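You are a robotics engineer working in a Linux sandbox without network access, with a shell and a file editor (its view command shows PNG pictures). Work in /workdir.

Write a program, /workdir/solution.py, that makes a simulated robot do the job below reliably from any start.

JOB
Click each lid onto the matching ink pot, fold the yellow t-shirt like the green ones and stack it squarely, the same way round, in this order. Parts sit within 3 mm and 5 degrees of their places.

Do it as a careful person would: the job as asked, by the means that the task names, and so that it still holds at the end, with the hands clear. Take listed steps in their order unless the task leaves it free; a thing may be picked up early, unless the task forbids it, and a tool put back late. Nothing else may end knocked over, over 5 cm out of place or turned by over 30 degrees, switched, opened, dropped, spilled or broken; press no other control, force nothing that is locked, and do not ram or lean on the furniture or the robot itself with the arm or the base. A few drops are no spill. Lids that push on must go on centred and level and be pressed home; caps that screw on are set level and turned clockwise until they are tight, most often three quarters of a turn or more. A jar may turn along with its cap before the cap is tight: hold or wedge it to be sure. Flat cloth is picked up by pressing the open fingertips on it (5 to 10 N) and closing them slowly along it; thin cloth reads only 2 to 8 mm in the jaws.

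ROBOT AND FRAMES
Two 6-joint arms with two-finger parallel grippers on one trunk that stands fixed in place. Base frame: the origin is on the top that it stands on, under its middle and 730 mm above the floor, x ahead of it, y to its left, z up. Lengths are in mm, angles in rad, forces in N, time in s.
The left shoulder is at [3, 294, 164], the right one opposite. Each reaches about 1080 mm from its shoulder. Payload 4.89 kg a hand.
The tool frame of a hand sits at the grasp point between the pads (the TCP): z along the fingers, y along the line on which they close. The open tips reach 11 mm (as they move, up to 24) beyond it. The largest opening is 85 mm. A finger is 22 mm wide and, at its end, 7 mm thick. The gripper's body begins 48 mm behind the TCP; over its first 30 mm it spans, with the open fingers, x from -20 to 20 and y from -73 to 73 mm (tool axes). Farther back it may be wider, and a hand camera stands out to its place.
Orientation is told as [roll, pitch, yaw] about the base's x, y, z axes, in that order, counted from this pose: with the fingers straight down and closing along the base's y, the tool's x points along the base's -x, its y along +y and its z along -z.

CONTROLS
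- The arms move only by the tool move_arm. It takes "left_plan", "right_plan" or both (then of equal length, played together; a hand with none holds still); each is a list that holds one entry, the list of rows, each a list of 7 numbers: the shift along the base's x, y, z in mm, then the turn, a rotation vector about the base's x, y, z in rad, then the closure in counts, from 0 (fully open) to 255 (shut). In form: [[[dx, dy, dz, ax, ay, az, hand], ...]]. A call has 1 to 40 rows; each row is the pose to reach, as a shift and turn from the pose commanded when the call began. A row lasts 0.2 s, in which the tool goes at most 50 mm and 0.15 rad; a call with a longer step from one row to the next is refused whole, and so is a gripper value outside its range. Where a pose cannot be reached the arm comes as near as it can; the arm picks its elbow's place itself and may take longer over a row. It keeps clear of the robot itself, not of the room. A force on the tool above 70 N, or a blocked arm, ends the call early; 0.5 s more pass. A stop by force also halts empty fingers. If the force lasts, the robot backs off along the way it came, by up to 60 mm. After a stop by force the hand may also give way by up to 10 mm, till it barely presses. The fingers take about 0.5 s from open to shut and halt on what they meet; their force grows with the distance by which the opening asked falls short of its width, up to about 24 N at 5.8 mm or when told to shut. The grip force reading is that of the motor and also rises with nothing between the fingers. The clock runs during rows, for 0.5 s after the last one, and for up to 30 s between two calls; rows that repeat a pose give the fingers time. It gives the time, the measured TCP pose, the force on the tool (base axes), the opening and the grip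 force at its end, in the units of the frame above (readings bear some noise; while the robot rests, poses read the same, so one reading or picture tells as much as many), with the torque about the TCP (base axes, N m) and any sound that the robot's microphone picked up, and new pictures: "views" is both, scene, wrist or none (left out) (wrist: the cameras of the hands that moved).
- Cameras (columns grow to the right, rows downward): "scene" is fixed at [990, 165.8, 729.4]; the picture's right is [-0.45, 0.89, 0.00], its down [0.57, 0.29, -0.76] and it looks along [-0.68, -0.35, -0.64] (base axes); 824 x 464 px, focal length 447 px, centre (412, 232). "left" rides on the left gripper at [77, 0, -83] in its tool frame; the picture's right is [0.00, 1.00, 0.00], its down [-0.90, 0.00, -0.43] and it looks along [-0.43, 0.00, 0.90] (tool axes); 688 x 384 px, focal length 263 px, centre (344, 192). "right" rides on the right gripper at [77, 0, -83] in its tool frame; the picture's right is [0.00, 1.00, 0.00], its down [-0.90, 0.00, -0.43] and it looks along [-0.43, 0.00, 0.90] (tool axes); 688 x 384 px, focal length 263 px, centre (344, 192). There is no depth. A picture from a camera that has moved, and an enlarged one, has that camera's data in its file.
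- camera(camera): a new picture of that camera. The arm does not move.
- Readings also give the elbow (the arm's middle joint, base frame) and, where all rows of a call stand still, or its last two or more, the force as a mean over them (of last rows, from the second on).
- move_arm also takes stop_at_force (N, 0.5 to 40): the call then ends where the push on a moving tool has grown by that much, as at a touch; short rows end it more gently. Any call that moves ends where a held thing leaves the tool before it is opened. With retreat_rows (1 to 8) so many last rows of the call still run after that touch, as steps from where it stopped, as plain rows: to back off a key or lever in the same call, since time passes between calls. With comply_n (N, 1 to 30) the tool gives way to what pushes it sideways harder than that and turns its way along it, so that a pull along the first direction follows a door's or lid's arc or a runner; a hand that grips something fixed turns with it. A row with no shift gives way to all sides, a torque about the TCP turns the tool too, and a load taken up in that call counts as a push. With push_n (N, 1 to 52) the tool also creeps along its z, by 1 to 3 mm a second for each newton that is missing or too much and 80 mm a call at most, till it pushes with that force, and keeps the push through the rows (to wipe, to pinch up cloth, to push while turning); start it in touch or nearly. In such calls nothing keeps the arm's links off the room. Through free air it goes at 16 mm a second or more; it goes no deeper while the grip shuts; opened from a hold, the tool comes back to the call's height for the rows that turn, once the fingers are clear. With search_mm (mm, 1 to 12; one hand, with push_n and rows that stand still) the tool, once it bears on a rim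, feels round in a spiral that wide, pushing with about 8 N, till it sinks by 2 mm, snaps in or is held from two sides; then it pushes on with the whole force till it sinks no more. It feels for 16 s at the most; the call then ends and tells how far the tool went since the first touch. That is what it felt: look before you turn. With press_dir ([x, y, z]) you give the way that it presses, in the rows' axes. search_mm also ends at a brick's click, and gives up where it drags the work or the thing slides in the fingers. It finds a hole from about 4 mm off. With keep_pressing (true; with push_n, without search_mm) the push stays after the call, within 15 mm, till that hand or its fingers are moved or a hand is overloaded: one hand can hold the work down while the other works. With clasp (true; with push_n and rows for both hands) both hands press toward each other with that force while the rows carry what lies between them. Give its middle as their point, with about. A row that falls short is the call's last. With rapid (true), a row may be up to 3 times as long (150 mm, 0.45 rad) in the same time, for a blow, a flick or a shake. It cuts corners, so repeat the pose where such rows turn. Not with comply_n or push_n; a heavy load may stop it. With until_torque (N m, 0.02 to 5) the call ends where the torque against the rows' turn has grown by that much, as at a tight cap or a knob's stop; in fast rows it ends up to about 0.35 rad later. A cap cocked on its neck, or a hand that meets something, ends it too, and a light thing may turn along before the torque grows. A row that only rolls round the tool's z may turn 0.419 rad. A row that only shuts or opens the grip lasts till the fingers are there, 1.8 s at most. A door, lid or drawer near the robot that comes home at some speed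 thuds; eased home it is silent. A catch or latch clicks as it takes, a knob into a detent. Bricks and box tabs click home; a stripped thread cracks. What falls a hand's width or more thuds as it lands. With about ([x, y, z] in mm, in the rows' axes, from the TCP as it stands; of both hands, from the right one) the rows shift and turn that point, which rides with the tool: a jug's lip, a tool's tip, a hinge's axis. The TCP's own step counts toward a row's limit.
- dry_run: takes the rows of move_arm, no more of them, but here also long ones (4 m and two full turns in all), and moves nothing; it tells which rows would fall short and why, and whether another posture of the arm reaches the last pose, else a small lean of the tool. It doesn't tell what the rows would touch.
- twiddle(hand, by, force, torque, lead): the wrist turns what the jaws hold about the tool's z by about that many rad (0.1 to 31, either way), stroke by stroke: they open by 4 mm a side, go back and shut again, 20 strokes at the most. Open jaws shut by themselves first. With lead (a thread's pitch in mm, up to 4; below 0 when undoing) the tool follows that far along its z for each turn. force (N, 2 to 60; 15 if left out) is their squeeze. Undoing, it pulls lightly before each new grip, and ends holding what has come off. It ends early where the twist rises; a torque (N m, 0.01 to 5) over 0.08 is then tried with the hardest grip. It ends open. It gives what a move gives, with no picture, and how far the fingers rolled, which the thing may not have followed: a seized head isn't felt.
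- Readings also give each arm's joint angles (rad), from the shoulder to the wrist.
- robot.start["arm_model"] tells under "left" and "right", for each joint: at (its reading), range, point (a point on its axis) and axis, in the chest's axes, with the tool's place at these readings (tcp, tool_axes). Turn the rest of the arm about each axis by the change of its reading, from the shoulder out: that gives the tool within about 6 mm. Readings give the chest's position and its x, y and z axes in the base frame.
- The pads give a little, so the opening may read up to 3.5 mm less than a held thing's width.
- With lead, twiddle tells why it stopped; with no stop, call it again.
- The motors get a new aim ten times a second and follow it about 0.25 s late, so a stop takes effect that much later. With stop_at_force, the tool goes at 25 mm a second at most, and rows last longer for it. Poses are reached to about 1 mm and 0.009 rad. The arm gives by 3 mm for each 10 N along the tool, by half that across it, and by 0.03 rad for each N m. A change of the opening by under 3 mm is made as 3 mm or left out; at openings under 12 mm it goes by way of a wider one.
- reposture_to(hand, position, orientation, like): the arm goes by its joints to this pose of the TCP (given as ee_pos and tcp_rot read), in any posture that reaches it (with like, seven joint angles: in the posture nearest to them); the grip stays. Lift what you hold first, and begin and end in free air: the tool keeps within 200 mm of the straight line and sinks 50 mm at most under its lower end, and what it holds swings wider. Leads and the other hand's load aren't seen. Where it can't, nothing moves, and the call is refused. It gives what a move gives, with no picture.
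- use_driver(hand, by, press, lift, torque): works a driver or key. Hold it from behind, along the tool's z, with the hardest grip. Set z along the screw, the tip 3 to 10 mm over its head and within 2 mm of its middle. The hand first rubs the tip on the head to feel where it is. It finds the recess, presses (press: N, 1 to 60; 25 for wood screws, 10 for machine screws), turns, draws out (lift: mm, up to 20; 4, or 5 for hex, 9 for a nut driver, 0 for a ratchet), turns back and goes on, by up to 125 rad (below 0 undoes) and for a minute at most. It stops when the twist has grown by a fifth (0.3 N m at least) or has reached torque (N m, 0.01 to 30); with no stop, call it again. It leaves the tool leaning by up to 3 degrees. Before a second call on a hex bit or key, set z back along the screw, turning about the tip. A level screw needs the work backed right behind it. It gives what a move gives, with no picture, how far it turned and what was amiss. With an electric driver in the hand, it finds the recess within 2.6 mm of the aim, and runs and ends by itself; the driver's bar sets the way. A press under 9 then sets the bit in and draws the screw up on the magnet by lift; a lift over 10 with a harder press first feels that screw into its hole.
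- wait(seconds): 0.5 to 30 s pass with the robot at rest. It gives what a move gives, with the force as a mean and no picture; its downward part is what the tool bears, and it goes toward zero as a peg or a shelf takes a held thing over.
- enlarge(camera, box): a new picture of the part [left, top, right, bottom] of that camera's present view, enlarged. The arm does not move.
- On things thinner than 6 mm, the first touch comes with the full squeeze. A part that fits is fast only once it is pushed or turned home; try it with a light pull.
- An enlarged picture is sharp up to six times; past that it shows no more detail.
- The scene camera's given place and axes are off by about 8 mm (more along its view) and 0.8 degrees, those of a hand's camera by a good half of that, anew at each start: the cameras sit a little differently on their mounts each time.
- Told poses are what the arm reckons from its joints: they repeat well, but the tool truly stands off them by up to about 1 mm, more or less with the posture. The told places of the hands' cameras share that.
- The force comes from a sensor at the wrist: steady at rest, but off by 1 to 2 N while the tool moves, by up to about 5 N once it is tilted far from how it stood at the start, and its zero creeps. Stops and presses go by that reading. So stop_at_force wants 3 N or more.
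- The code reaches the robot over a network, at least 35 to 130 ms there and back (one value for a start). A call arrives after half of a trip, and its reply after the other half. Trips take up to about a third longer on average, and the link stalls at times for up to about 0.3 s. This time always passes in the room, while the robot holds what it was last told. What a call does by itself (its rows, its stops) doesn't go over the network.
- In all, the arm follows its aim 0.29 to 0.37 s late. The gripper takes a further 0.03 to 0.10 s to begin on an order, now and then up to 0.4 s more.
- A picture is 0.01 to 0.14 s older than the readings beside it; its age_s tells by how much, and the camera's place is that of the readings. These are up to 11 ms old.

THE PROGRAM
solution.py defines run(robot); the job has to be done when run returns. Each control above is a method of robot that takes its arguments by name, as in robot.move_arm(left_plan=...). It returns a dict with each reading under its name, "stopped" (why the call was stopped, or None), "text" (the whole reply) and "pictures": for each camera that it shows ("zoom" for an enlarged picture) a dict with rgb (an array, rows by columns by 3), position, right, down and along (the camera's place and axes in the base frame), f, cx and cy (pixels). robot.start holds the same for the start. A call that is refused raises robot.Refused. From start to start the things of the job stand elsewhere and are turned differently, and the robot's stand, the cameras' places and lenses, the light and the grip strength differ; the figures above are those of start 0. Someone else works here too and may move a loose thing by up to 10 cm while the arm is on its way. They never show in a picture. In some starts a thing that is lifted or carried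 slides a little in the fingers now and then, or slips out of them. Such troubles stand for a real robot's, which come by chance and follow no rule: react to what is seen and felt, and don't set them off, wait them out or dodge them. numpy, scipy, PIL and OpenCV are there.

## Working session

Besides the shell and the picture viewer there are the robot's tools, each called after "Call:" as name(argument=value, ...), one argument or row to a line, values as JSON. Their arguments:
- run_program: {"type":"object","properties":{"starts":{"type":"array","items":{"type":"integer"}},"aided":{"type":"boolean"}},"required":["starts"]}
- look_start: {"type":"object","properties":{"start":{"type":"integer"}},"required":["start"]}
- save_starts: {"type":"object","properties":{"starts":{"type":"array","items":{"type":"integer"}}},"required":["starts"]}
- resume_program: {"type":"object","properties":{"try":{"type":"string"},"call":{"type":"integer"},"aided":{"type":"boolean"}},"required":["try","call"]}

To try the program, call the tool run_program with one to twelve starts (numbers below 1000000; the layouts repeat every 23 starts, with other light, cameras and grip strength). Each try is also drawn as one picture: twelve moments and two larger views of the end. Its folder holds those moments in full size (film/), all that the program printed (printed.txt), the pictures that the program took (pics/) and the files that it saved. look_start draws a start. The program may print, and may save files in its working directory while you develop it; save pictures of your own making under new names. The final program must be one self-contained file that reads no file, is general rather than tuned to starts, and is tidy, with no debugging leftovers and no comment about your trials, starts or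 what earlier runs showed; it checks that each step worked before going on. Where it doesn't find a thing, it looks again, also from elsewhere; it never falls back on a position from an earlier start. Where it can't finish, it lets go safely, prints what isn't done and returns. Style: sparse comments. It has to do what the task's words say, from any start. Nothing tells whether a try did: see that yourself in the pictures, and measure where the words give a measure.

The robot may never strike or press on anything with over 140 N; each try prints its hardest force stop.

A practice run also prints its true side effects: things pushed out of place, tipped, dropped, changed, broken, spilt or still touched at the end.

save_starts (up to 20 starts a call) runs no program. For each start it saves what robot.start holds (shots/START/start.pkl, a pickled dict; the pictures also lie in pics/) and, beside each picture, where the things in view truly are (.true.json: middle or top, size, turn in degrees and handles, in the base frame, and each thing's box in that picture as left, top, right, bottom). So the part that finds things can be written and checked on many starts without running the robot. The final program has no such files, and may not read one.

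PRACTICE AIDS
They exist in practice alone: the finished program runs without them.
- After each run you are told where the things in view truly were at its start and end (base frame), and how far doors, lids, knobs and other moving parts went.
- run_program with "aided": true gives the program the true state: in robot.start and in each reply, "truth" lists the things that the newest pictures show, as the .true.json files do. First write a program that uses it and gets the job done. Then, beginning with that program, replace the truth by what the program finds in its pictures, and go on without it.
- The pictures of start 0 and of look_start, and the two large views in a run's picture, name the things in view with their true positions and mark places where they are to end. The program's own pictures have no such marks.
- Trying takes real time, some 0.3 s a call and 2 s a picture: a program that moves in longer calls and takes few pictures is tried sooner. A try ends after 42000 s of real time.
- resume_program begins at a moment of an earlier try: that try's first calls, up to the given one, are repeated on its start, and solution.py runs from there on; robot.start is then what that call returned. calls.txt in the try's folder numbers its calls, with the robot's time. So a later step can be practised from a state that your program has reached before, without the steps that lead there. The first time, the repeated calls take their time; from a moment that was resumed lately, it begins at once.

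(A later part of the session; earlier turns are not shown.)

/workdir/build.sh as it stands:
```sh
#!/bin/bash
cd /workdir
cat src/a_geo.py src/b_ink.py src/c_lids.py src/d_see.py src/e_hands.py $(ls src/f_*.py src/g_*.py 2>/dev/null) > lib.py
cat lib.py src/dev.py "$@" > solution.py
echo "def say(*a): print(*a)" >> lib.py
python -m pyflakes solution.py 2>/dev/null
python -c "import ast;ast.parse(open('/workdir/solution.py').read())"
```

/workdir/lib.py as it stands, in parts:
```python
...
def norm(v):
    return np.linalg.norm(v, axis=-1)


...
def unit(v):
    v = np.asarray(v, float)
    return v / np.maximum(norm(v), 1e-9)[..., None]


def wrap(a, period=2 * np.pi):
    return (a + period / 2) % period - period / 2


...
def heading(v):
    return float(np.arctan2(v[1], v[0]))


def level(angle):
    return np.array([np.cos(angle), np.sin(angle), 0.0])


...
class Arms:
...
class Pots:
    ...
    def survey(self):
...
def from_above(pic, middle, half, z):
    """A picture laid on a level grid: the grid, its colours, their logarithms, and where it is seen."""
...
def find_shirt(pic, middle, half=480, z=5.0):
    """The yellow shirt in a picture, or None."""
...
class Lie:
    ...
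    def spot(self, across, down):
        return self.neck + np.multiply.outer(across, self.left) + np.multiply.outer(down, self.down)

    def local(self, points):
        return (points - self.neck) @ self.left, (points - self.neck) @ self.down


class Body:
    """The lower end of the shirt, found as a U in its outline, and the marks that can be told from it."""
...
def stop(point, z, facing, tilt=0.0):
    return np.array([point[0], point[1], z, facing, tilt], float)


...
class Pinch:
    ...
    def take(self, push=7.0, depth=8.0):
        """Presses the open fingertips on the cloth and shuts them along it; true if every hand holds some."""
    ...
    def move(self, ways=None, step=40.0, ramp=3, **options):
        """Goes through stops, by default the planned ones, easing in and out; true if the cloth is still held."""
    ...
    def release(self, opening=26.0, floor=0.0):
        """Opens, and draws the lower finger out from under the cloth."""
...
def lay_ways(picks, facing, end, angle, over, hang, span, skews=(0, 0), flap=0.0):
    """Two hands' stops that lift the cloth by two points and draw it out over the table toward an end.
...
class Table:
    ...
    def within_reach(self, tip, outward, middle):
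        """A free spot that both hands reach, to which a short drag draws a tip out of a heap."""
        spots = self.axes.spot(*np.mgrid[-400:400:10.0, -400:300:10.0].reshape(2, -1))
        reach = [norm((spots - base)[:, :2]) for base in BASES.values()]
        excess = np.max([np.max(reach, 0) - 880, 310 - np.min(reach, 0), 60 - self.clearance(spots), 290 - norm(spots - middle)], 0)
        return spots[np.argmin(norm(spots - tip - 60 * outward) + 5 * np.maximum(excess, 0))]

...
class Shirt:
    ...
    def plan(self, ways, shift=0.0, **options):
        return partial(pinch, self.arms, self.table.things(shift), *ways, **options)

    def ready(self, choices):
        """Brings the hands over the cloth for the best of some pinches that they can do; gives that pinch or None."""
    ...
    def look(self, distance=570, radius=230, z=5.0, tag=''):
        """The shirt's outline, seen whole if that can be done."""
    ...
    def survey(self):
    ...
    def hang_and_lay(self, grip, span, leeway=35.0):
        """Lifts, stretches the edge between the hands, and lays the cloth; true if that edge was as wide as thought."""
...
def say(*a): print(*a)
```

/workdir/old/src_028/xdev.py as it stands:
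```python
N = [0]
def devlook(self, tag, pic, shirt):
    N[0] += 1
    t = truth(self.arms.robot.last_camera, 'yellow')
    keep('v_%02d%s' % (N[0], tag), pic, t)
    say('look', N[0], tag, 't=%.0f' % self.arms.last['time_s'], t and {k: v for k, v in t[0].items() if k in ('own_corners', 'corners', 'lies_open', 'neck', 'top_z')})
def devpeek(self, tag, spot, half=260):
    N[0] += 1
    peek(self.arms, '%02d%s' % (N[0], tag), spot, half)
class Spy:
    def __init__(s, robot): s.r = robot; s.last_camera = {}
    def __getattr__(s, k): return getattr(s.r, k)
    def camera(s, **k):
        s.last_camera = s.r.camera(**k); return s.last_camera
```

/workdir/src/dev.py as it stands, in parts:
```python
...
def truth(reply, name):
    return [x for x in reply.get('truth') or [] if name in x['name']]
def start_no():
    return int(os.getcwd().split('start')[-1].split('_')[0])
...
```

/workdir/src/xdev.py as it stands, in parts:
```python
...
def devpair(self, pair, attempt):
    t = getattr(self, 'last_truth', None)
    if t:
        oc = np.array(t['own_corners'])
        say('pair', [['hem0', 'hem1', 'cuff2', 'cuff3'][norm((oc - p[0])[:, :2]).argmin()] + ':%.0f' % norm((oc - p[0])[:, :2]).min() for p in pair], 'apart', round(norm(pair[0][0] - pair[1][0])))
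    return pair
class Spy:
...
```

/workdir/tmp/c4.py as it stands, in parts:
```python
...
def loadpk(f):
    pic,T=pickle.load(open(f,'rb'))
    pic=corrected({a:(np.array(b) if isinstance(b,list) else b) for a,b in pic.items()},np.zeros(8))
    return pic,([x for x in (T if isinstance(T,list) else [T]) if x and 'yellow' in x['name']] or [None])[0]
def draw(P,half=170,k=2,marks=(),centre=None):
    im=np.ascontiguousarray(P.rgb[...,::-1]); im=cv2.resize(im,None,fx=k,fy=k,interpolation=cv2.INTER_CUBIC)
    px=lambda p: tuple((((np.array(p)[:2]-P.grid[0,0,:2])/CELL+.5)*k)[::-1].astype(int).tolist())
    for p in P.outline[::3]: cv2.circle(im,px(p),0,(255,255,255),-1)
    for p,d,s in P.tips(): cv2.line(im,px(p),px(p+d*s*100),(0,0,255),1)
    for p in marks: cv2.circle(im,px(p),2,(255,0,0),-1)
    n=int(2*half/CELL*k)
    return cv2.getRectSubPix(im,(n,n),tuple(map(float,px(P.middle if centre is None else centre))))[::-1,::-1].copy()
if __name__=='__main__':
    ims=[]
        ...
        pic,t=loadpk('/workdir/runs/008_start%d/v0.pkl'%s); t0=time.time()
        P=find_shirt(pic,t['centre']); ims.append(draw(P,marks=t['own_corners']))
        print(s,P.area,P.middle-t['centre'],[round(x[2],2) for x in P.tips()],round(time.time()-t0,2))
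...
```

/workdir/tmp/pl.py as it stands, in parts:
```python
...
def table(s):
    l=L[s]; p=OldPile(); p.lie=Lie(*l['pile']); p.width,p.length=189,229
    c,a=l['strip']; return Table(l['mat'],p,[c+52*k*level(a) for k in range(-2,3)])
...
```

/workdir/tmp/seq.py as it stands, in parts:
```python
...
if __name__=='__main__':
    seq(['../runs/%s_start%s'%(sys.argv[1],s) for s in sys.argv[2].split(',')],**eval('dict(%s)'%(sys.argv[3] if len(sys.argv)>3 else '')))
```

```bash
cd /workdir; for s in 2 25 48 71 13 36 59 82; do echo "== $s: $(grep -E "pinch|neck-cuff|pair|span" runs/030_start$s/log.txt | sed -E "s/^\[[0-9]+\] //; s/array|np.float64//g; s/\(\(\[[^]]*\]\), \(\[[^]]*\]\),//g; s/(\.[0-9])[0-9]+/\1/g; s/[][{}')]//g" | tr '\n' ';' | cut -c1-300)"; done; cd tmp; python - <<'E'
from c4 import *
import glob
rows=[]
for tag,half,k in (('drag',230,0.85),('T',270,0.725)):
    ims=[]
    for s in (2,25,48,71,13,36,59,82):
        pic,t=loadpk(sorted(glob.glob('../runs/030_start%d/v_*%s.pkl'%(s,tag)))[-1]); P=find_shirt(pic,t['centre'])
        im=cv2.resize(draw(P,half=half,k=2,marks=t['own_corners']+[t['neck']]),(390,390),interpolation=cv2.INTER_AREA); cv2.putText(im,str(s),(3,14),0,.5,(255,255,255),1); ims.append(im)
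    rows+=[np.hstack(ims[:4]),np.hstack(ims[4:])]
cv2.imwrite('a.png',np.vstack(rows))
E
```

```text
== 2: pinch right:  3.6 ;neck-cuff2 78.5 cuffs 283.4;pair cuff2:22, cuff3:42 apart 292;pinch left:  2.5, right:  8.0 ;span 466.6 450;
== 25: pinch right:  6.7 ;neck-cuff2 47.5 cuffs 260.5;pair cuff2:23, cuff3:42 apart 306;pinch left:  5.7, right:  5.7 ;span 462.8 450;
== 48: pinch right:  4.1 ;neck-cuff2 57.4 cuffs 274.0;pair cuff2:20, cuff3:28 apart 306;pinch left:  8.2, right:  8.2 ;span 441.8 450;
== 71: pinch right:  3.2 ;neck-cuff2 72.5 cuffs 293.9;pair cuff2:20, cuff3:41 apart 333;pinch left:  4.4, right:  7.2 ;span 464.2 450;
== 13: pinch right:  2.7 ;neck-cuff2 48.8 cuffs 263.2;pair cuff2:27, cuff3:35 apart 292;pinch left:  7.1, right:  4.8 ;span 445.3 450;
== 36: pinch right:  3.5 ;neck-cuff2 63.0 cuffs 290.5;pair cuff2:24, cuff3:43 apart 337;pinch left:  3.5, right:  8.0 ;span 470.1 450;
== 59: pinch right:  3.5 ;neck-cuff2 56.6 cuffs 268.7;pair cuff2:11, cuff3:38 apart 297;pinch left:  4.3, right:  8.2 ;span 433.4 450;
== 82: pinch right:  1.9 ;neck-cuff2 110.2 cuffs 325.2;pair cuff2:31, cuff3:13 apart 362;pinch left:  6.1, right:  6.1 ;span 457.0 450;
```

View /workdir/tmp/a.png

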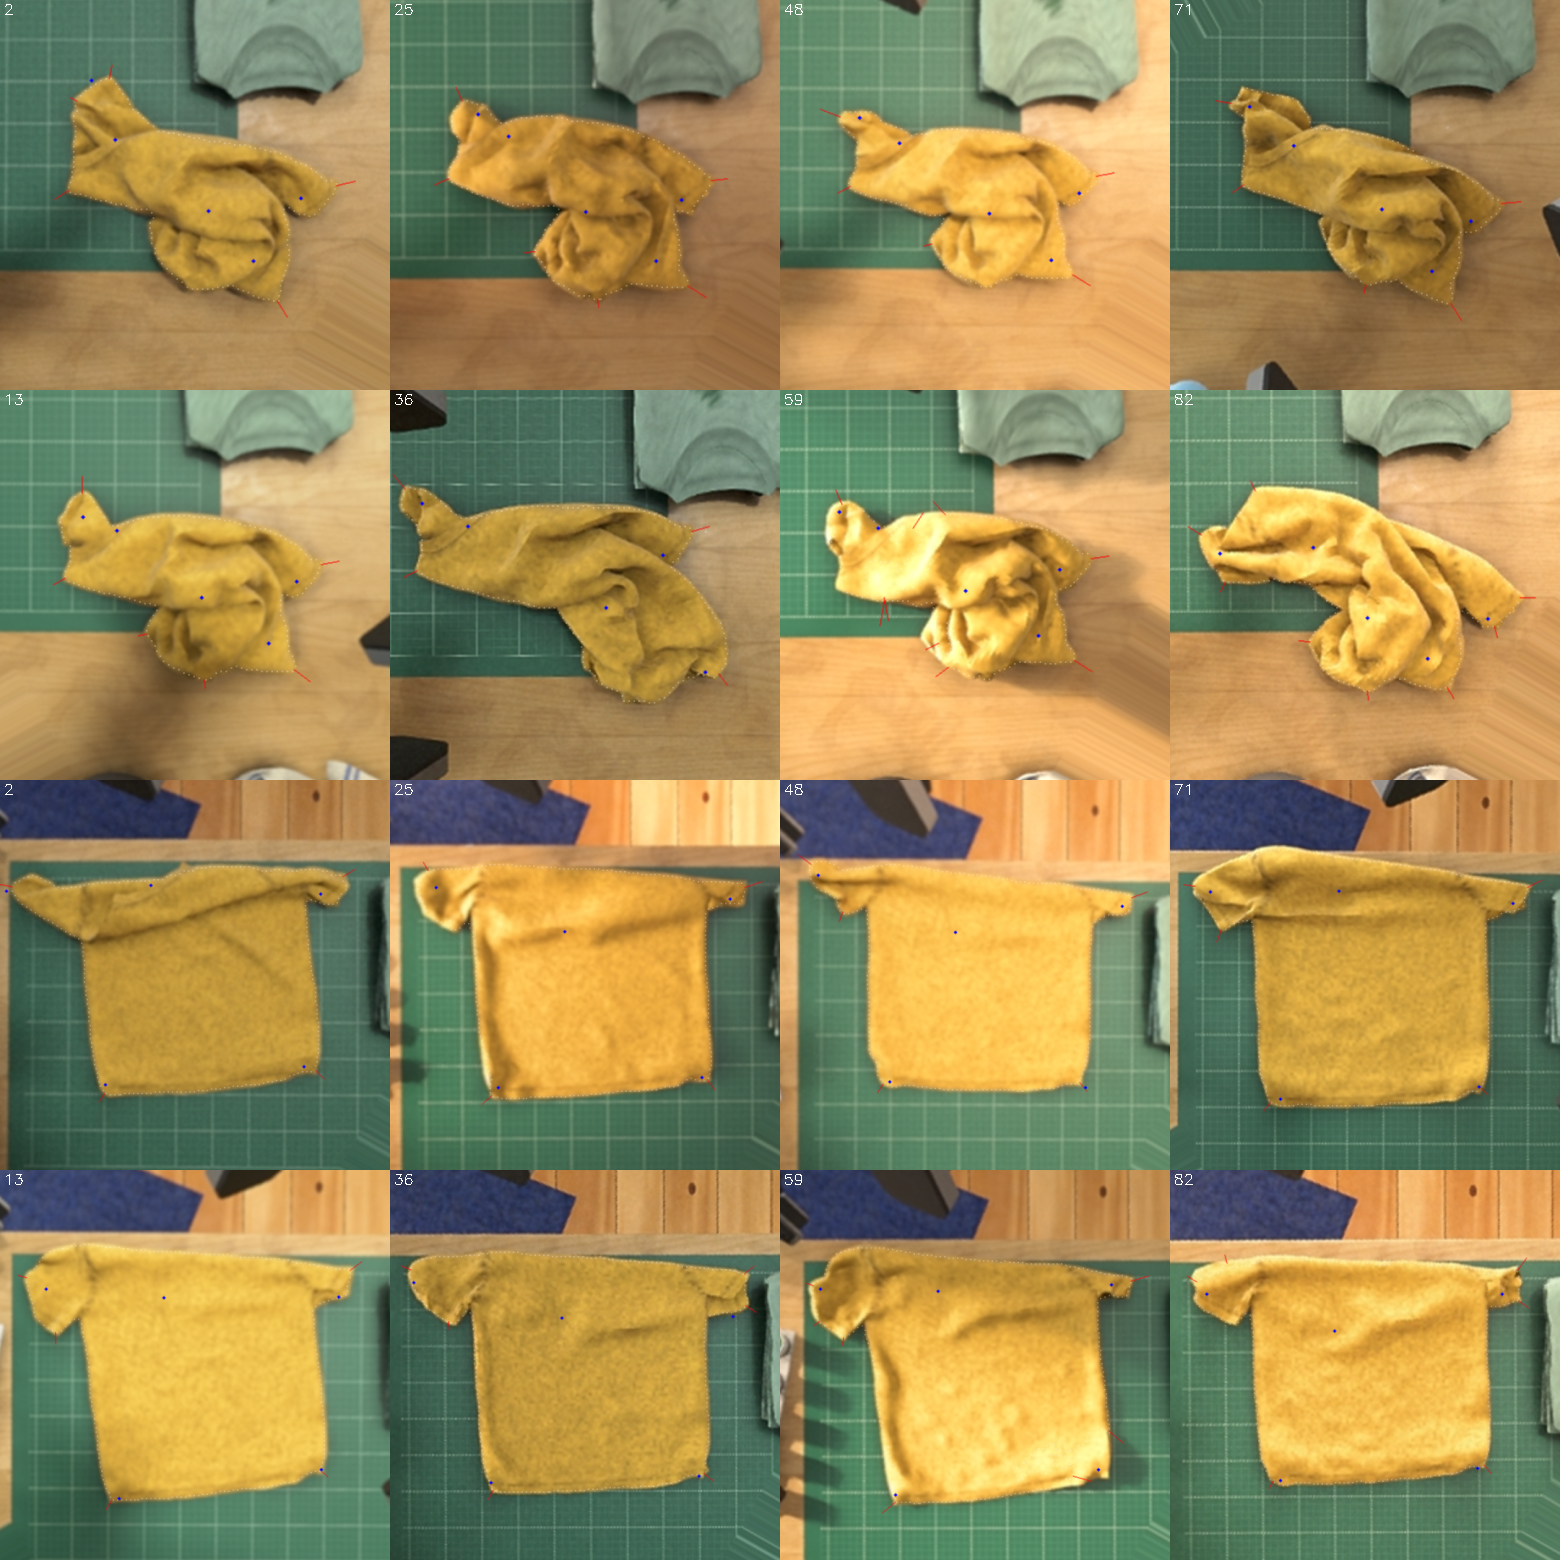

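```bash
cd /workdir; tail -qn1 runs/030_start*/log.txt | tr '\n' ' '; cat > src/x8.py <<'E'

SPAN, TRIES = 425, 6
def quick(robot):
    A = Arms(Spy(robot))
    t = truth(robot.start, 'ink pot strip')[0]
    S = Shirt(A, [np.array(t['centre']) + 52 * k * level(np.radians(t['yaw'] - 90)) for k in range(-2, 3)])
    S.choose_goals = lambda: 0
    S.survey()
    return A, S
def to_T(S, z=100):
    T = S.table; ax = T.axes
    sh = S.look(420, 130, 12.0, tag='heap')
    tip, outward, _ = max(sh.tips(), key=lambda t: t[0] @ (ax.left + 1.5 * ax.down))
    radial = heading(tip - sh.middle)
    first = radial + np.radians(-65)
    pick = tip - 12 * level(radial + 0.1) - 4 * level(first)
    goal = T.within_reach(tip, outward, sh.middle); goal = goal + 20 * unit(ax.spot(100, 40) - goal)
    last = first + 0.6 * wrap(heading(goal - sh.middle) - radial)
    p1 = pick + 0.15 * (goal - pick)
    way = [stop(pick, 0, first), stop(p1, 0.8 * z, first), stop((p1 + goal) / 2, z, (first + last) / 2), stop(goal, 12, last)]
    g = S.ready([(0, S.plan([way], opening=30, sweep=0))])
    if g.take():
        g.move(step=25)
    g.release(34); S.spot = (goal + sh.middle) / 2
    sh = S.look(450, 170, 8.0, tag='drag')
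    tips = sh.tips()
    a = min(tips, key=lambda t: norm(t[0] - goal - 20 * unit(goal - sh.middle)))
    b = max((t for t in tips if norm(t[0] - a[0]) > 220), key=lambda t: unit(t[0] - a[0]) @ ax.down)
    devpair(S, (a, b), 0)
    picks = [a[0] - 15 * a[1], b[0] - 24 * b[1]]
    cuffpass(S, picks, heading(picks[0] - picks[1]) - np.pi / 2, T.front - 60, 0)
def cuffpass(S, picks, facing, E, flap):
    ax = S.table.axes
    g = S.ready([(2 * abs(a) + 2 * abs(b), S.plan(lay_ways(picks, facing, ax.spot(30, E), ax.angle, True, 325, 450, (a, b), flap), opening=34, sweep=0, inward=0.3, slide=15))
                 for a in (0, 0.6, -0.6) for b in (0, 0.7, -0.7)])
    S.hang_and_lay(g, 450)
def body_of(S, tag):
    sh = S.look(tag=tag); b = Body(sh)
    say('body', round(b.fit, 2), b.collar, round(b.length), b.print, round((b.cuff[1] - b.cuff[-1]) @ b.lie.left), sh.area)
    return sh, b
def drag(S, picks, inward, profile, step=16):
    g = S.ready([(0, S.plan([[stop(p - u * inward, z, heading(inward), t) for u, z, t in ((0, 0, 0), *profile)] for p in picks], inward=0.2, strict=1.0))])
    if g.take():
        g.move(step=step)
    g.release(); S.spot = S.spot - profile[-1][0] * inward * 0.8
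def back(S, b, profile, step=16):
    lie = b.square
    drag(S, [b.hem[s] - 24 * s * lie.left - 24 * lie.down for s in (1, -1)], -lie.down, profile, step)
def low(d, z=16):
    return ((0.1 * d, z, -0.2), (0.8 * d, z, -0.4), (d, 8, -0.6))
def forward(S, sh, b, d):
    lie = b.square; across, down = lie.local(sh.points * [1, 1, 0])
    drag(S, [lie.spot(s * 105, down[np.abs(across - s * 105) < 8].min() + 24) for s in (1, -1)], lie.down, low(d))
def run(robot):
    n = start_no()
    try:
        A, S = quick(robot); T = S.table
        to_T(S, 50 if n < 50 else 120)
        sh, b = body_of(S, 'T')
        if n in (48, 36):
            cuffpass(S, [b.cuff[s] - 18 * s * b.lie.left + 6 * b.lie.down for s in (1, -1)], b.lie.angle + np.pi, T.front + (5 if n == 48 else 20), 135)
            sh, b = body_of(S, 'edge'); back(S, b, low(150)); body_of(S, 'back')
        else:
            back(S, b, {2: low(270), 71: low(270), 82: low(270, 45), 59: low(150), 25: ((20, 50, -0.1), (130, 130, -0.2), (220, 80, -0.4), (270, 8, -0.6)),
                        13: ((20, 60, -0.1), (90, 150, -0.2), (160, 150, -0.3), (175, 8, -0.6))}[n], 32 if n == 71 else 16)
            sh, b = body_of(S, 'back')
            forward(S, sh, b, 150); sh, b = body_of(S, 'fwd')
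            if n == 59:
                back(S, b, low(150)); body_of(S, 'back')
    except Exception:
        import traceback
        say(traceback.format_exc()[-700:])
    say('end t=%.0f' % A.last['time_s'])
E
./build.sh src/xdev.py src/x8.py; cat > tmp/grid.py <<'E'
from c4 import *
import glob
def grid(run,starts,skip=0,size=260,half=290,cols=6,pat='v_*.pkl'):
    ims=[]
    for s in starts:
        row=[]
        for f in sorted(glob.glob('../runs/%s_start%d/%s'%(run,s,pat)))[skip:]:
            pic,t=loadpk(f); P=find_shirt(pic,t['centre'] if t else [480,-280,0],z=50. if 'end' in f else 5.)
            if P is None: continue
            h=160 if any(k in f for k in ('end','half','heap')) else 230 if 'drag' in f else half
            im=cv2.resize(draw(P,half=h,k=2,marks=t['own_corners']+[t['neck']] if t else ()),(size,size),interpolation=cv2.INTER_AREA)
            cv2.putText(im,'%d %s'%(s,f.split('/v_')[-1][:-4]),(3,13),0,.45,(255,255,255),1); row.append(im)
        ims+=row
    while len(ims)%cols: ims.append(0*ims[0])
    cv2.imwrite('a.png',np.vstack([np.hstack(ims[i:i+cols]) for i in range(0,len(ims),cols)]))
if __name__=='__main__':
    grid(sys.argv[1],eval('[%s]'%sys.argv[2]),**eval('dict(%s)'%(sys.argv[3] if len(sys.argv)>3 else '')))
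E
cat > tmp/lg.sh <<'E'
#!/bin/bash
# lg.sh RUN "pattern" [width]
for d in /workdir/runs/$1_start*; do echo "== ${d##*start}: $(grep -E "$2" $d/log.txt | sed -E "s/^\[[0-9]+\] //; s/array|np.float64//g; s/\(\(\[[^]]*\]\), \(\[[^]]*\]\),//g; s/(\.[0-9][0-9])[0-9]+/\1/g; s/[][{}'()]//g; s/ +/ /g; s/left:|right://g" | tr '\n' ';' | cut -c1-${3:-400})"; done
E
chmod +x tmp/lg.sh
```

```text
[926] end t=56 [1037] end t=68 [841] end t=54 [861] end t=58 [1018] end t=68 [1027] end t=71 [894] end t=59 [936] end t=62 
```

Call:
run_program(
  starts=[2,25,48,71,13,36,59,82],
  aided=true,
)

```text
start 2: the program ran to its end; ended at 65 s after 30 calls; force stops 0; side effects: none; picture: runs/031_start2/film.png
truly, at the start (base frame, mm): ink pot strip middle [571.0, 111.0, 21.0], turned 107.0 degrees; green pot lid middle [486.0, 173.0, 11.0], turned 107.0 degrees; blue pot lid middle [697.0, 220.0, 11.0], turned -17.0 degrees; red pot lid middle [426.0, 154.0, 11.0], turned 107.0 degrees; purple pot lid middle [607.0, 210.0, 11.0], turned 107.0 degrees; black pot lid middle [547.0, 191.0, 11.0], turned 107.0 degrees; yellow t-shirt middle [323.0, -590.0, 33.0], its own corners (two of the hem, then the upper outer ends) [[276.0, -573.0, 1.0], [342.0, -577.0, 1.0], [409.0, -574.0, 1.0], [258.0, -628.0, 1.0]], the middle of its top edge [367.0, -587.0, 39.0], 18% lying open; inking mat middle [559.0, 151.0, 3.0], turned 107.0 degrees; folded green t-shirt middle [611.0, -579.0, 31.0], turned 93.0 degrees; folded green t-shirt middle [612.0, -584.0, 10.0], turned 90.0 degrees
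truly, at the end (base frame, mm): ink pot strip middle [571.0, 111.0, 21.0], turned 107.0 degrees; green pot lid middle [486.0, 173.0, 11.0], turned 107.0 degrees; blue pot lid middle [697.0, 220.0, 11.0], turned -17.0 degrees; red pot lid middle [426.0, 154.0, 11.0], turned 107.0 degrees; purple pot lid middle [607.0, 210.0, 11.0], turned 107.0 degrees; black pot lid middle [547.0, 191.0, 11.0], turned 107.0 degrees; yellow t-shirt middle [641.0, -230.0, 8.0], its own corners (two of the hem, then the upper outer ends) [[463.0, -402.0, 5.0], [445.0, -118.0, 3.0], [719.0, -17.0, 2.0], [703.0, -428.0, 1.0]], the middle of its top edge [728.0, -186.0, 2.0], 68% lying open; inking mat middle [559.0, 151.0, 3.0], turned 107.0 degrees

start 25: the program ran to its end; ended at 60 s after 30 calls; force stops 0; side effects: none; picture: runs/031_start25/film.png
truly, at the start (base frame, mm): ink pot strip middle [571.0, 111.0, 21.0], turned 107.0 degrees; green pot lid middle [486.0, 173.0, 11.0], turned 107.0 degrees; blue pot lid middle [697.0, 220.0, 11.0], turned -17.0 degrees; red pot lid middle [426.0, 154.0, 11.0], turned 107.0 degrees; purple pot lid middle [607.0, 210.0, 11.0], turned 107.0 degrees; black pot lid middle [547.0, 191.0, 11.0], turned 107.0 degrees; yellow t-shirt middle [323.0, -590.0, 33.0], its own corners (two of the hem, then the upper outer ends) [[276.0, -573.0, 1.0], [342.0, -577.0, 1.0], [409.0, -574.0, 1.0], [258.0, -628.0, 1.0]], the middle of its top edge [367.0, -587.0, 39.0], 18% lying open; inking mat middle [559.0, 151.0, 3.0], turned 107.0 degrees; folded green t-shirt middle [611.0, -579.0, 31.0], turned 93.0 degrees; folded green t-shirt middle [612.0, -584.0, 10.0], turned 90.0 degrees
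truly, at the end (base frame, mm): ink pot strip middle [571.0, 111.0, 21.0], turned 107.0 degrees; green pot lid middle [486.0, 173.0, 11.0], turned 107.0 degrees; blue pot lid middle [697.0, 220.0, 11.0], turned -17.0 degrees; red pot lid middle [426.0, 154.0, 11.0], turned 107.0 degrees; purple pot lid middle [607.0, 210.0, 11.0], turned 107.0 degrees; black pot lid middle [547.0, 191.0, 11.0], turned 107.0 degrees; yellow t-shirt middle [654.0, -239.0, 7.0], its own corners (two of the hem, then the upper outer ends) [[466.0, -392.0, 4.0], [474.0, -119.0, 3.0], [728.0, -8.0, 2.0], [696.0, -445.0, 7.0]], the middle of its top edge [670.0, -211.0, 2.0], 70% lying open; inking mat middle [559.0, 151.0, 3.0], turned 107.0 degrees

start 48: the program ran to its end; ended at 145 s after 54 calls; force stops 0; side effects: none; picture: runs/031_start48/film.png
truly, at the start (base frame, mm): ink pot strip middle [571.0, 111.0, 21.0], turned 107.0 degrees; green pot lid middle [486.0, 173.0, 11.0], turned 107.0 degrees; blue pot lid middle [697.0, 220.0, 11.0], turned -17.0 degrees; red pot lid middle [426.0, 154.0, 11.0], turned 107.0 degrees; purple pot lid middle [607.0, 210.0, 11.0], turned 107.0 degrees; black pot lid middle [547.0, 191.0, 11.0], turned 107.0 degrees; yellow t-shirt middle [323.0, -590.0, 33.0], its own corners (two of the hem, then the upper outer ends) [[276.0, -573.0, 1.0], [342.0, -577.0, 1.0], [409.0, -574.0, 1.0], [258.0, -628.0, 1.0]], the middle of its top edge [367.0, -587.0, 39.0], 18% lying open; folded green t-shirt middle [611.0, -579.0, 31.0], turned 93.0 degrees; folded green t-shirt middle [612.0, -584.0, 10.0], turned 90.0 degrees; inking mat middle [559.0, 151.0, 3.0], turned 107.0 degrees
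truly, at the end (base frame, mm): ink pot strip middle [571.0, 111.0, 21.0], turned 107.0 degrees; green pot lid middle [486.0, 173.0, 11.0], turned 107.0 degrees; blue pot lid middle [697.0, 220.0, 11.0], turned -17.0 degrees; red pot lid middle [426.0, 154.0, 11.0], turned 107.0 degrees; purple pot lid middle [607.0, 210.0, 11.0], turned 107.0 degrees; black pot lid middle [547.0, 191.0, 11.0], turned 107.0 degrees; yellow t-shirt middle [516.0, -424.0, 17.0], its own corners (two of the hem, then the upper outer ends) [[391.0, -490.0, 13.0], [360.0, -446.0, 2.0], [552.0, -335.0, 1.0], [524.0, -534.0, 1.0]], the middle of its top edge [551.0, -390.0, 5.0], 38% lying open

start 71: the program ran to its end; ended at 54 s after 28 calls; force stops 0; side effects: none; picture: runs/031_start71/film.png
truly, at the start (base frame, mm): ink pot strip middle [571.0, 111.0, 21.0], turned 107.0 degrees; green pot lid middle [486.0, 173.0, 11.0], turned 107.0 degrees; blue pot lid middle [697.0, 220.0, 11.0], turned -17.0 degrees; red pot lid middle [426.0, 154.0, 11.0], turned 107.0 degrees; purple pot lid middle [607.0, 210.0, 11.0], turned 107.0 degrees; black pot lid middle [547.0, 191.0, 11.0], turned 107.0 degrees; yellow t-shirt middle [323.0, -590.0, 33.0], its own corners (two of the hem, then the upper outer ends) [[276.0, -573.0, 1.0], [342.0, -577.0, 1.0], [409.0, -574.0, 1.0], [258.0, -628.0, 1.0]], the middle of its top edge [367.0, -587.0, 39.0], 18% lying open; inking mat middle [559.0, 151.0, 3.0], turned 107.0 degrees; folded green t-shirt middle [611.0, -579.0, 31.0], turned 93.0 degrees; folded green t-shirt middle [612.0, -584.0, 10.0], turned 90.0 degrees
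truly, at the end (base frame, mm): ink pot strip middle [571.0, 111.0, 21.0], turned 107.0 degrees; green pot lid middle [486.0, 173.0, 11.0], turned 107.0 degrees; blue pot lid middle [697.0, 220.0, 11.0], turned -17.0 degrees; red pot lid middle [426.0, 154.0, 11.0], turned 107.0 degrees; purple pot lid middle [607.0, 210.0, 11.0], turned 107.0 degrees; black pot lid middle [547.0, 191.0, 11.0], turned 107.0 degrees; yellow t-shirt middle [658.0, -244.0, 8.0], its own corners (two of the hem, then the upper outer ends) [[468.0, -392.0, 4.0], [461.0, -116.0, 5.0], [753.0, -16.0, 14.0], [716.0, -442.0, 1.0]], the middle of its top edge [775.0, -217.0, 3.0], 75% lying open; inking mat middle [559.0, 151.0, 3.0], turned 107.0 degrees

start 13: the program ran to its end; ended at 130 s after 50 calls; force stops 0; side effects: none; picture: runs/031_start13/film.png
truly, at the start (base frame, mm): ink pot strip middle [527.0, 63.0, 21.0], turned 80.0 degrees; green pot lid middle [478.0, 179.0, 11.0], turned 126.0 degrees; blue pot lid middle [725.0, 151.0, 9.0], turned 110.0 degrees; red pot lid middle [410.0, 188.0, 11.0], turned -160.0 degrees; purple pot lid middle [644.0, 187.0, 11.0], turned -167.0 degrees; black pot lid middle [570.0, 181.0, 11.0], turned -73.0 degrees; yellow t-shirt middle [301.0, -618.0, 33.0], its own corners (two of the hem, then the upper outer ends) [[252.0, -607.0, 1.0], [317.0, -603.0, 1.0], [383.0, -591.0, 1.0], [241.0, -663.0, 1.0]], the middle of its top edge [343.0, -610.0, 40.0], 18% lying open; folded green t-shirt middle [610.0, -588.0, 31.0], turned 94.0 degrees; inking mat middle [560.0, 142.0, 3.0], turned 90.0 degrees; folded green t-shirt middle [609.0, -594.0, 10.0], turned 92.0 degrees
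truly, at the end (base frame, mm): ink pot strip middle [527.0, 63.0, 21.0], turned 80.0 degrees; green pot lid middle [478.0, 179.0, 11.0], turned 126.0 degrees; blue pot lid middle [725.0, 151.0, 9.0], turned 110.0 degrees; red pot lid middle [410.0, 188.0, 11.0], turned -160.0 degrees; purple pot lid middle [644.0, 187.0, 11.0], turned -167.0 degrees; black pot lid middle [570.0, 181.0, 11.0], turned -73.0 degrees; yellow t-shirt middle [607.0, -255.0, 6.0], its own corners (two of the hem, then the upper outer ends) [[400.0, -414.0, 2.0], [465.0, -132.0, 19.0], [658.0, -45.0, 7.0], [712.0, -459.0, 10.0]], the middle of its top edge [730.0, -219.0, 2.0], 77% lying open

start 36: the program ran to its end; ended at 95 s after 53 calls; force stops 0; side effects: fern tee on the floor; picture: runs/031_start36/film.png
truly, at the start (base frame, mm): ink pot strip middle [527.0, 63.0, 21.0], turned 80.0 degrees; green pot lid middle [478.0, 179.0, 11.0], turned 126.0 degrees; blue pot lid middle [725.0, 151.0, 9.0], turned 110.0 degrees; red pot lid middle [410.0, 188.0, 11.0], turned -160.0 degrees; purple pot lid middle [644.0, 187.0, 11.0], turned -167.0 degrees; black pot lid middle [570.0, 181.0, 11.0], turned -73.0 degrees; yellow t-shirt middle [301.0, -618.0, 33.0], its own corners (two of the hem, then the upper outer ends) [[252.0, -607.0, 1.0], [317.0, -603.0, 1.0], [383.0, -591.0, 1.0], [241.0, -663.0, 1.0]], the middle of its top edge [343.0, -610.0, 40.0], 18% lying open; folded green t-shirt middle [610.0, -588.0, 31.0], turned 94.0 degrees; inking mat middle [560.0, 142.0, 3.0], turned 90.0 degrees; folded green t-shirt middle [609.0, -594.0, 10.0], turned 92.0 degrees
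truly, at the end (base frame, mm): ink pot strip middle [527.0, 63.0, 21.0], turned 80.0 degrees; green pot lid middle [478.0, 179.0, 11.0], turned 126.0 degrees; blue pot lid middle [725.0, 151.0, 9.0], turned 110.0 degrees; red pot lid middle [410.0, 188.0, 11.0], turned -160.0 degrees; purple pot lid middle [644.0, 187.0, 11.0], turned -167.0 degrees; black pot lid middle [570.0, 181.0, 11.0], turned -73.0 degrees; yellow t-shirt middle [784.0, -256.0, -714.0], its own corners (two of the hem, then the upper outer ends) [[760.0, -354.0, -701.0], [781.0, -112.0, -693.0], [726.0, -68.0, -715.0], [721.0, -476.0, -726.0]], the middle of its top edge [742.0, -268.0, -728.0], 33% lying open

start 59: the program ran to its end; ended at 146 s after 56 calls; force stops 0; side effects: none; picture: runs/031_start59/film.png
truly, at the start (base frame, mm): ink pot strip middle [527.0, 63.0, 21.0], turned 80.0 degrees; green pot lid middle [478.0, 179.0, 11.0], turned 126.0 degrees; blue pot lid middle [725.0, 151.0, 9.0], turned 110.0 degrees; red pot lid middle [410.0, 188.0, 11.0], turned -160.0 degrees; purple pot lid middle [644.0, 187.0, 11.0], turned -167.0 degrees; black pot lid middle [570.0, 181.0, 11.0], turned -73.0 degrees; yellow t-shirt middle [301.0, -618.0, 33.0], its own corners (two of the hem, then the upper outer ends) [[252.0, -607.0, 1.0], [317.0, -603.0, 1.0], [383.0, -591.0, 1.0], [241.0, -663.0, 1.0]], the middle of its top edge [343.0, -610.0, 40.0], 18% lying open; inking mat middle [560.0, 142.0, 3.0], turned 90.0 degrees; folded green t-shirt middle [610.0, -588.0, 31.0], turned 94.0 degrees; folded green t-shirt middle [609.0, -594.0, 10.0], turned 92.0 degrees
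truly, at the end (base frame, mm): ink pot strip middle [454.0, 166.0, 21.0], turned 60.0 degrees; green pot lid middle [443.0, 265.0, 11.0], turned 112.0 degrees; blue pot lid middle [719.0, 152.0, 5.0], turned 109.0 degrees; red pot lid middle [379.0, 291.0, 11.0], turned -174.0 degrees; purple pot lid middle [606.0, 232.0, 11.0], turned 179.0 degrees; black pot lid middle [532.0, 244.0, 11.0], turned -87.0 degrees; yellow t-shirt middle [322.0, -67.0, 6.0], its own corners (two of the hem, then the upper outer ends) [[87.0, -178.0, 2.0], [227.0, 14.0, 2.0], [413.0, 168.0, 18.0], [405.0, -291.0, 7.0]], the middle of its top edge [501.0, -60.0, 2.0], 79% lying open; inking mat middle [513.0, 209.0, 3.0], turned 76.0 degrees

start 82: the program ran to its end; ended at 58 s after 28 calls; force stops 0; side effects: none; picture: runs/031_start82/film.png
truly, at the start (base frame, mm): ink pot strip middle [527.0, 63.0, 21.0], turned 80.0 degrees; green pot lid middle [478.0, 179.0, 11.0], turned 126.0 degrees; blue pot lid middle [725.0, 151.0, 9.0], turned 110.0 degrees; red pot lid middle [410.0, 188.0, 11.0], turned -160.0 degrees; purple pot lid middle [644.0, 187.0, 11.0], turned -167.0 degrees; black pot lid middle [570.0, 181.0, 11.0], turned -73.0 degrees; yellow t-shirt middle [301.0, -618.0, 33.0], its own corners (two of the hem, then the upper outer ends) [[252.0, -607.0, 1.0], [317.0, -603.0, 1.0], [383.0, -591.0, 1.0], [241.0, -663.0, 1.0]], the middle of its top edge [343.0, -610.0, 40.0], 18% lying open; inking mat middle [560.0, 142.0, 3.0], turned 90.0 degrees; folded green t-shirt middle [610.0, -588.0, 31.0], turned 94.0 degrees; folded green t-shirt middle [609.0, -594.0, 10.0], turned 92.0 degrees
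truly, at the end (base frame, mm): ink pot strip middle [527.0, 63.0, 21.0], turned 80.0 degrees; green pot lid middle [478.0, 179.0, 11.0], turned 126.0 degrees; blue pot lid middle [725.0, 151.0, 9.0], turned 110.0 degrees; red pot lid middle [410.0, 188.0, 11.0], turned -160.0 degrees; purple pot lid middle [644.0, 187.0, 11.0], turned -167.0 degrees; black pot lid middle [570.0, 181.0, 11.0], turned -73.0 degrees; yellow t-shirt middle [661.0, -246.0, 5.0], its own corners (two of the hem, then the upper outer ends) [[467.0, -401.0, 4.0], [461.0, -125.0, 2.0], [754.0, -15.0, 7.0], [710.0, -444.0, 1.0]], the middle of its top edge [739.0, -216.0, 2.0], 79% lying open; inking mat middle [560.0, 142.0, 3.0], turned 90.0 degrees
```

```bash
cd /workdir/tmp; ./lg.sh 031 "pair|span|body|Error|ready|end t" 420; python grid.py 031 2,25,71,82,48,13,36,59 "skip=2"
```

```text
== 13: ready 0.14;pair cuff2:12, cuff3:39 apart 328;ready 0.41;span 454.78 450;body 0.98 False 296 0.0 460 104892.0;ready 2.92;body 0.89 False 330 0.0 438 119252.0;ready 1.82;body 0.88 False 328 0.0 406 115968.0;end t=130;
== 2: ready 0.13;pair cuff2:12, cuff3:45 apart 330;ready 0.54;span 451.69 450;body 0.98 False 313 0.0 447 102360.0;ready inf;AttributeError: NoneType object has no attribute take;end t=65;
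== 25: ready 0.15;pair cuff2:17, cuff3:36 apart 326;ready 0.52;span 451.60 450;body 0.96 False 295 0.0 460 105076.0;ready inf;AttributeError: NoneType object has no attribute take;end t=60;
== 36: ready 0.10;pair cuff2:21, cuff3:44 apart 335;ready 0.41;span 466.11 450;body 0.97 False 310 0.0 454 111056.0;ready 1.40;span 473.03 450; sh, b = body_ofS, edge; backS, b, low150; body_ofS, back; File "solution.py", line 2087, in body_of;end t=95;
== 48: ready 0.15;pair cuff2:17, cuff3:30 apart 311;ready 0.41;span 430.10 450;body 0.92 False 298 0.0 440 97508.0;ready 1.65;span 475.76 450;body 0.51 False 154 0.0 270 34208.0;ready 0.78;body 0.55 False 228 0.0 134 51888.0;end t=145;
== 59: ready 0.16;pair cuff2:11, cuff3:39 apart 338;ready 0.42;span 436.07 450;body 0.91 False 315 0.0 452 101776.0;ready 1.77;body 0.7 False 399 0.0 433 113452.0;ready 1.09;body 0.64 False 365 0.0 413 116720.0;ready 1.07;body 0.65 False 326 0.0 391 111804.0;end t=145;
== 71: ready 0.15;pair cuff2:27, cuff3:40 apart 343;ready 0.51;span 457.65 450;body 0.98 False 339 0.0 467 112736.0;ready inf;AttributeError: NoneType object has no attribute take;end t=54;
== 82: ready 0.13;pair cuff2:28, cuff3:44 apart 339;ready 0.51;span 451.00 450;body 0.99 False 350 0.0 474 119376.0;ready inf;AttributeError: NoneType object has no attribute take;end t=58;
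```

View /workdir/tmp/a.png

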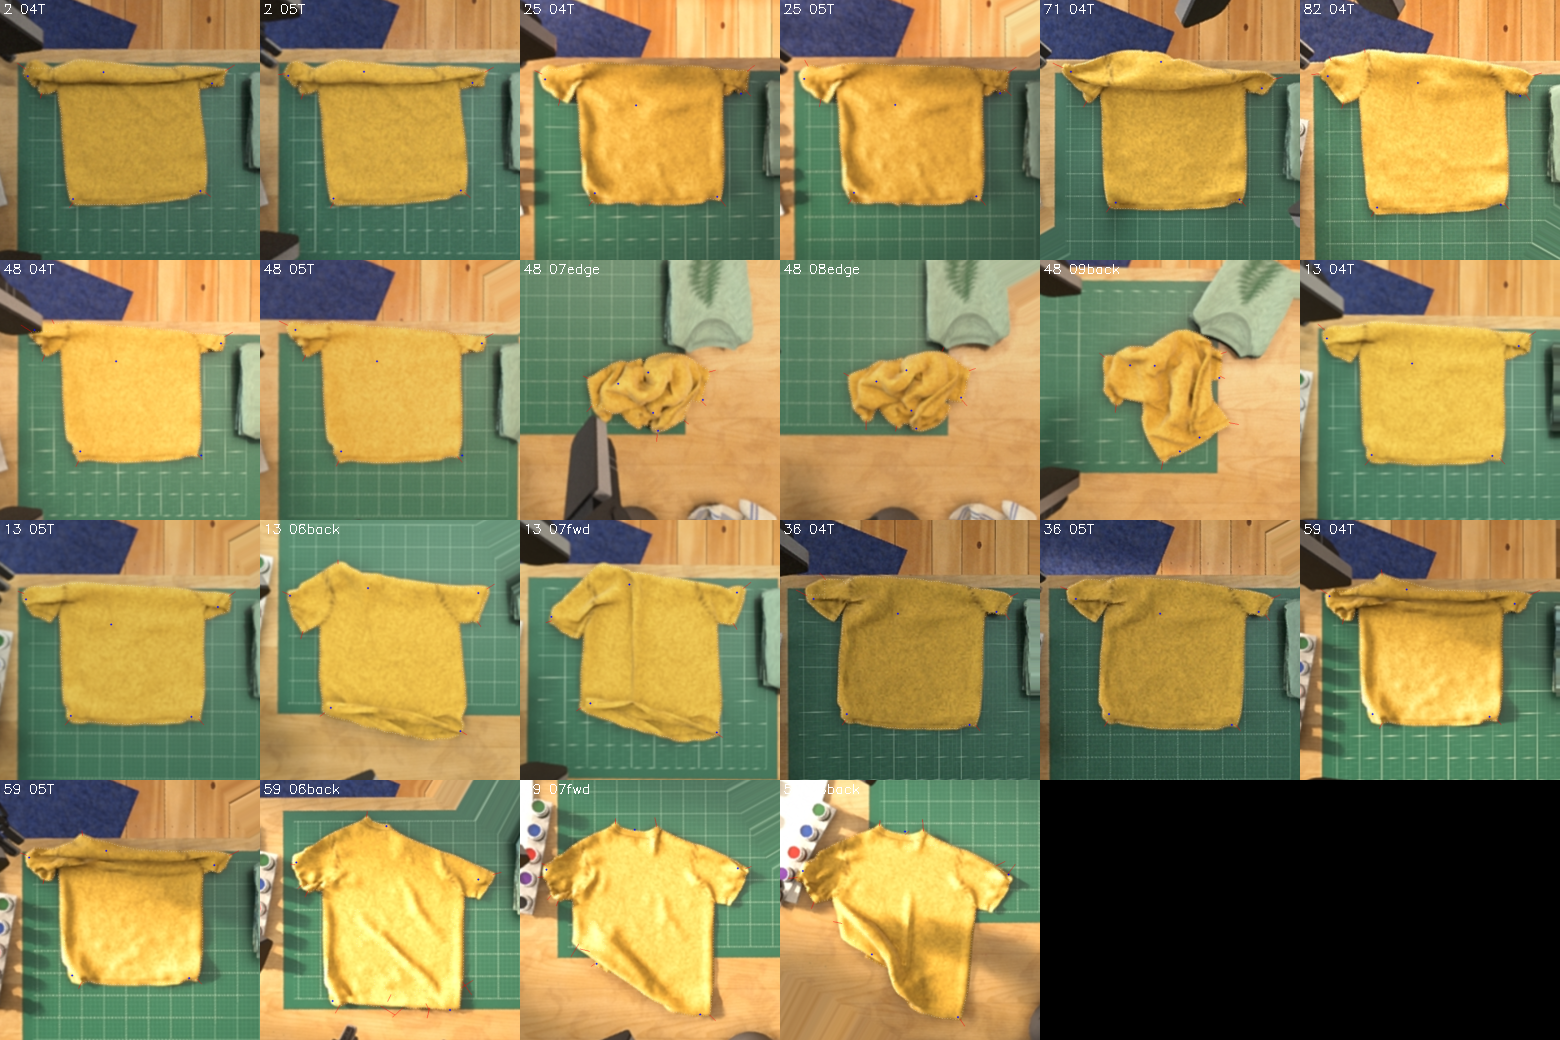

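```bash
cd /workdir/tmp
python - <<'E'
from c4 import *
ims=[]
for f in ('031_start59/v_06back','031_start59/v_07fwd'):
    pic,t=loadpk('../runs/%s.pkl'%f); P=find_shirt(pic,t['centre'])
    grid,rgb,(r,g,b),seen=from_above(pic,t['centre'],300,5.)
    y=g-b-1.2*np.abs(r-g-0.15)
    ims.append(np.hstack([rgb[::-1,::-1,::-1],cv2.cvtColor(np.clip(y*200,0,255).astype(np.uint8),8)[::-1,::-1],draw(P,300,1,centre=t['centre'])[:301,:301] if 0 else cv2.resize(draw(P,300,1),rgb.shape[:2])]))
    c=rgb.shape[0]//2
    print(rgb[c-100:c-20:10,c].tolist(), rgb[c-135,c], rgb[c,c-100])
cv2.imwrite('a.png',cv2.resize(np.vstack(ims),None,fx=1.5,fy=1.5))
E
```

```text
[[255, 255, 148], [255, 241, 123], [254, 229, 108], [253, 238, 121], [255, 239, 119], [254, 239, 120], [255, 255, 149], [235, 169, 59]] [253 209 124] [105 150 115]
[[230, 169, 97], [216, 169, 93], [255, 222, 101], [232, 170, 61], [181, 127, 43], [255, 201, 83], [254, 219, 98], [253, 223, 104]] [225 167  94] [ 92 145 107]
```

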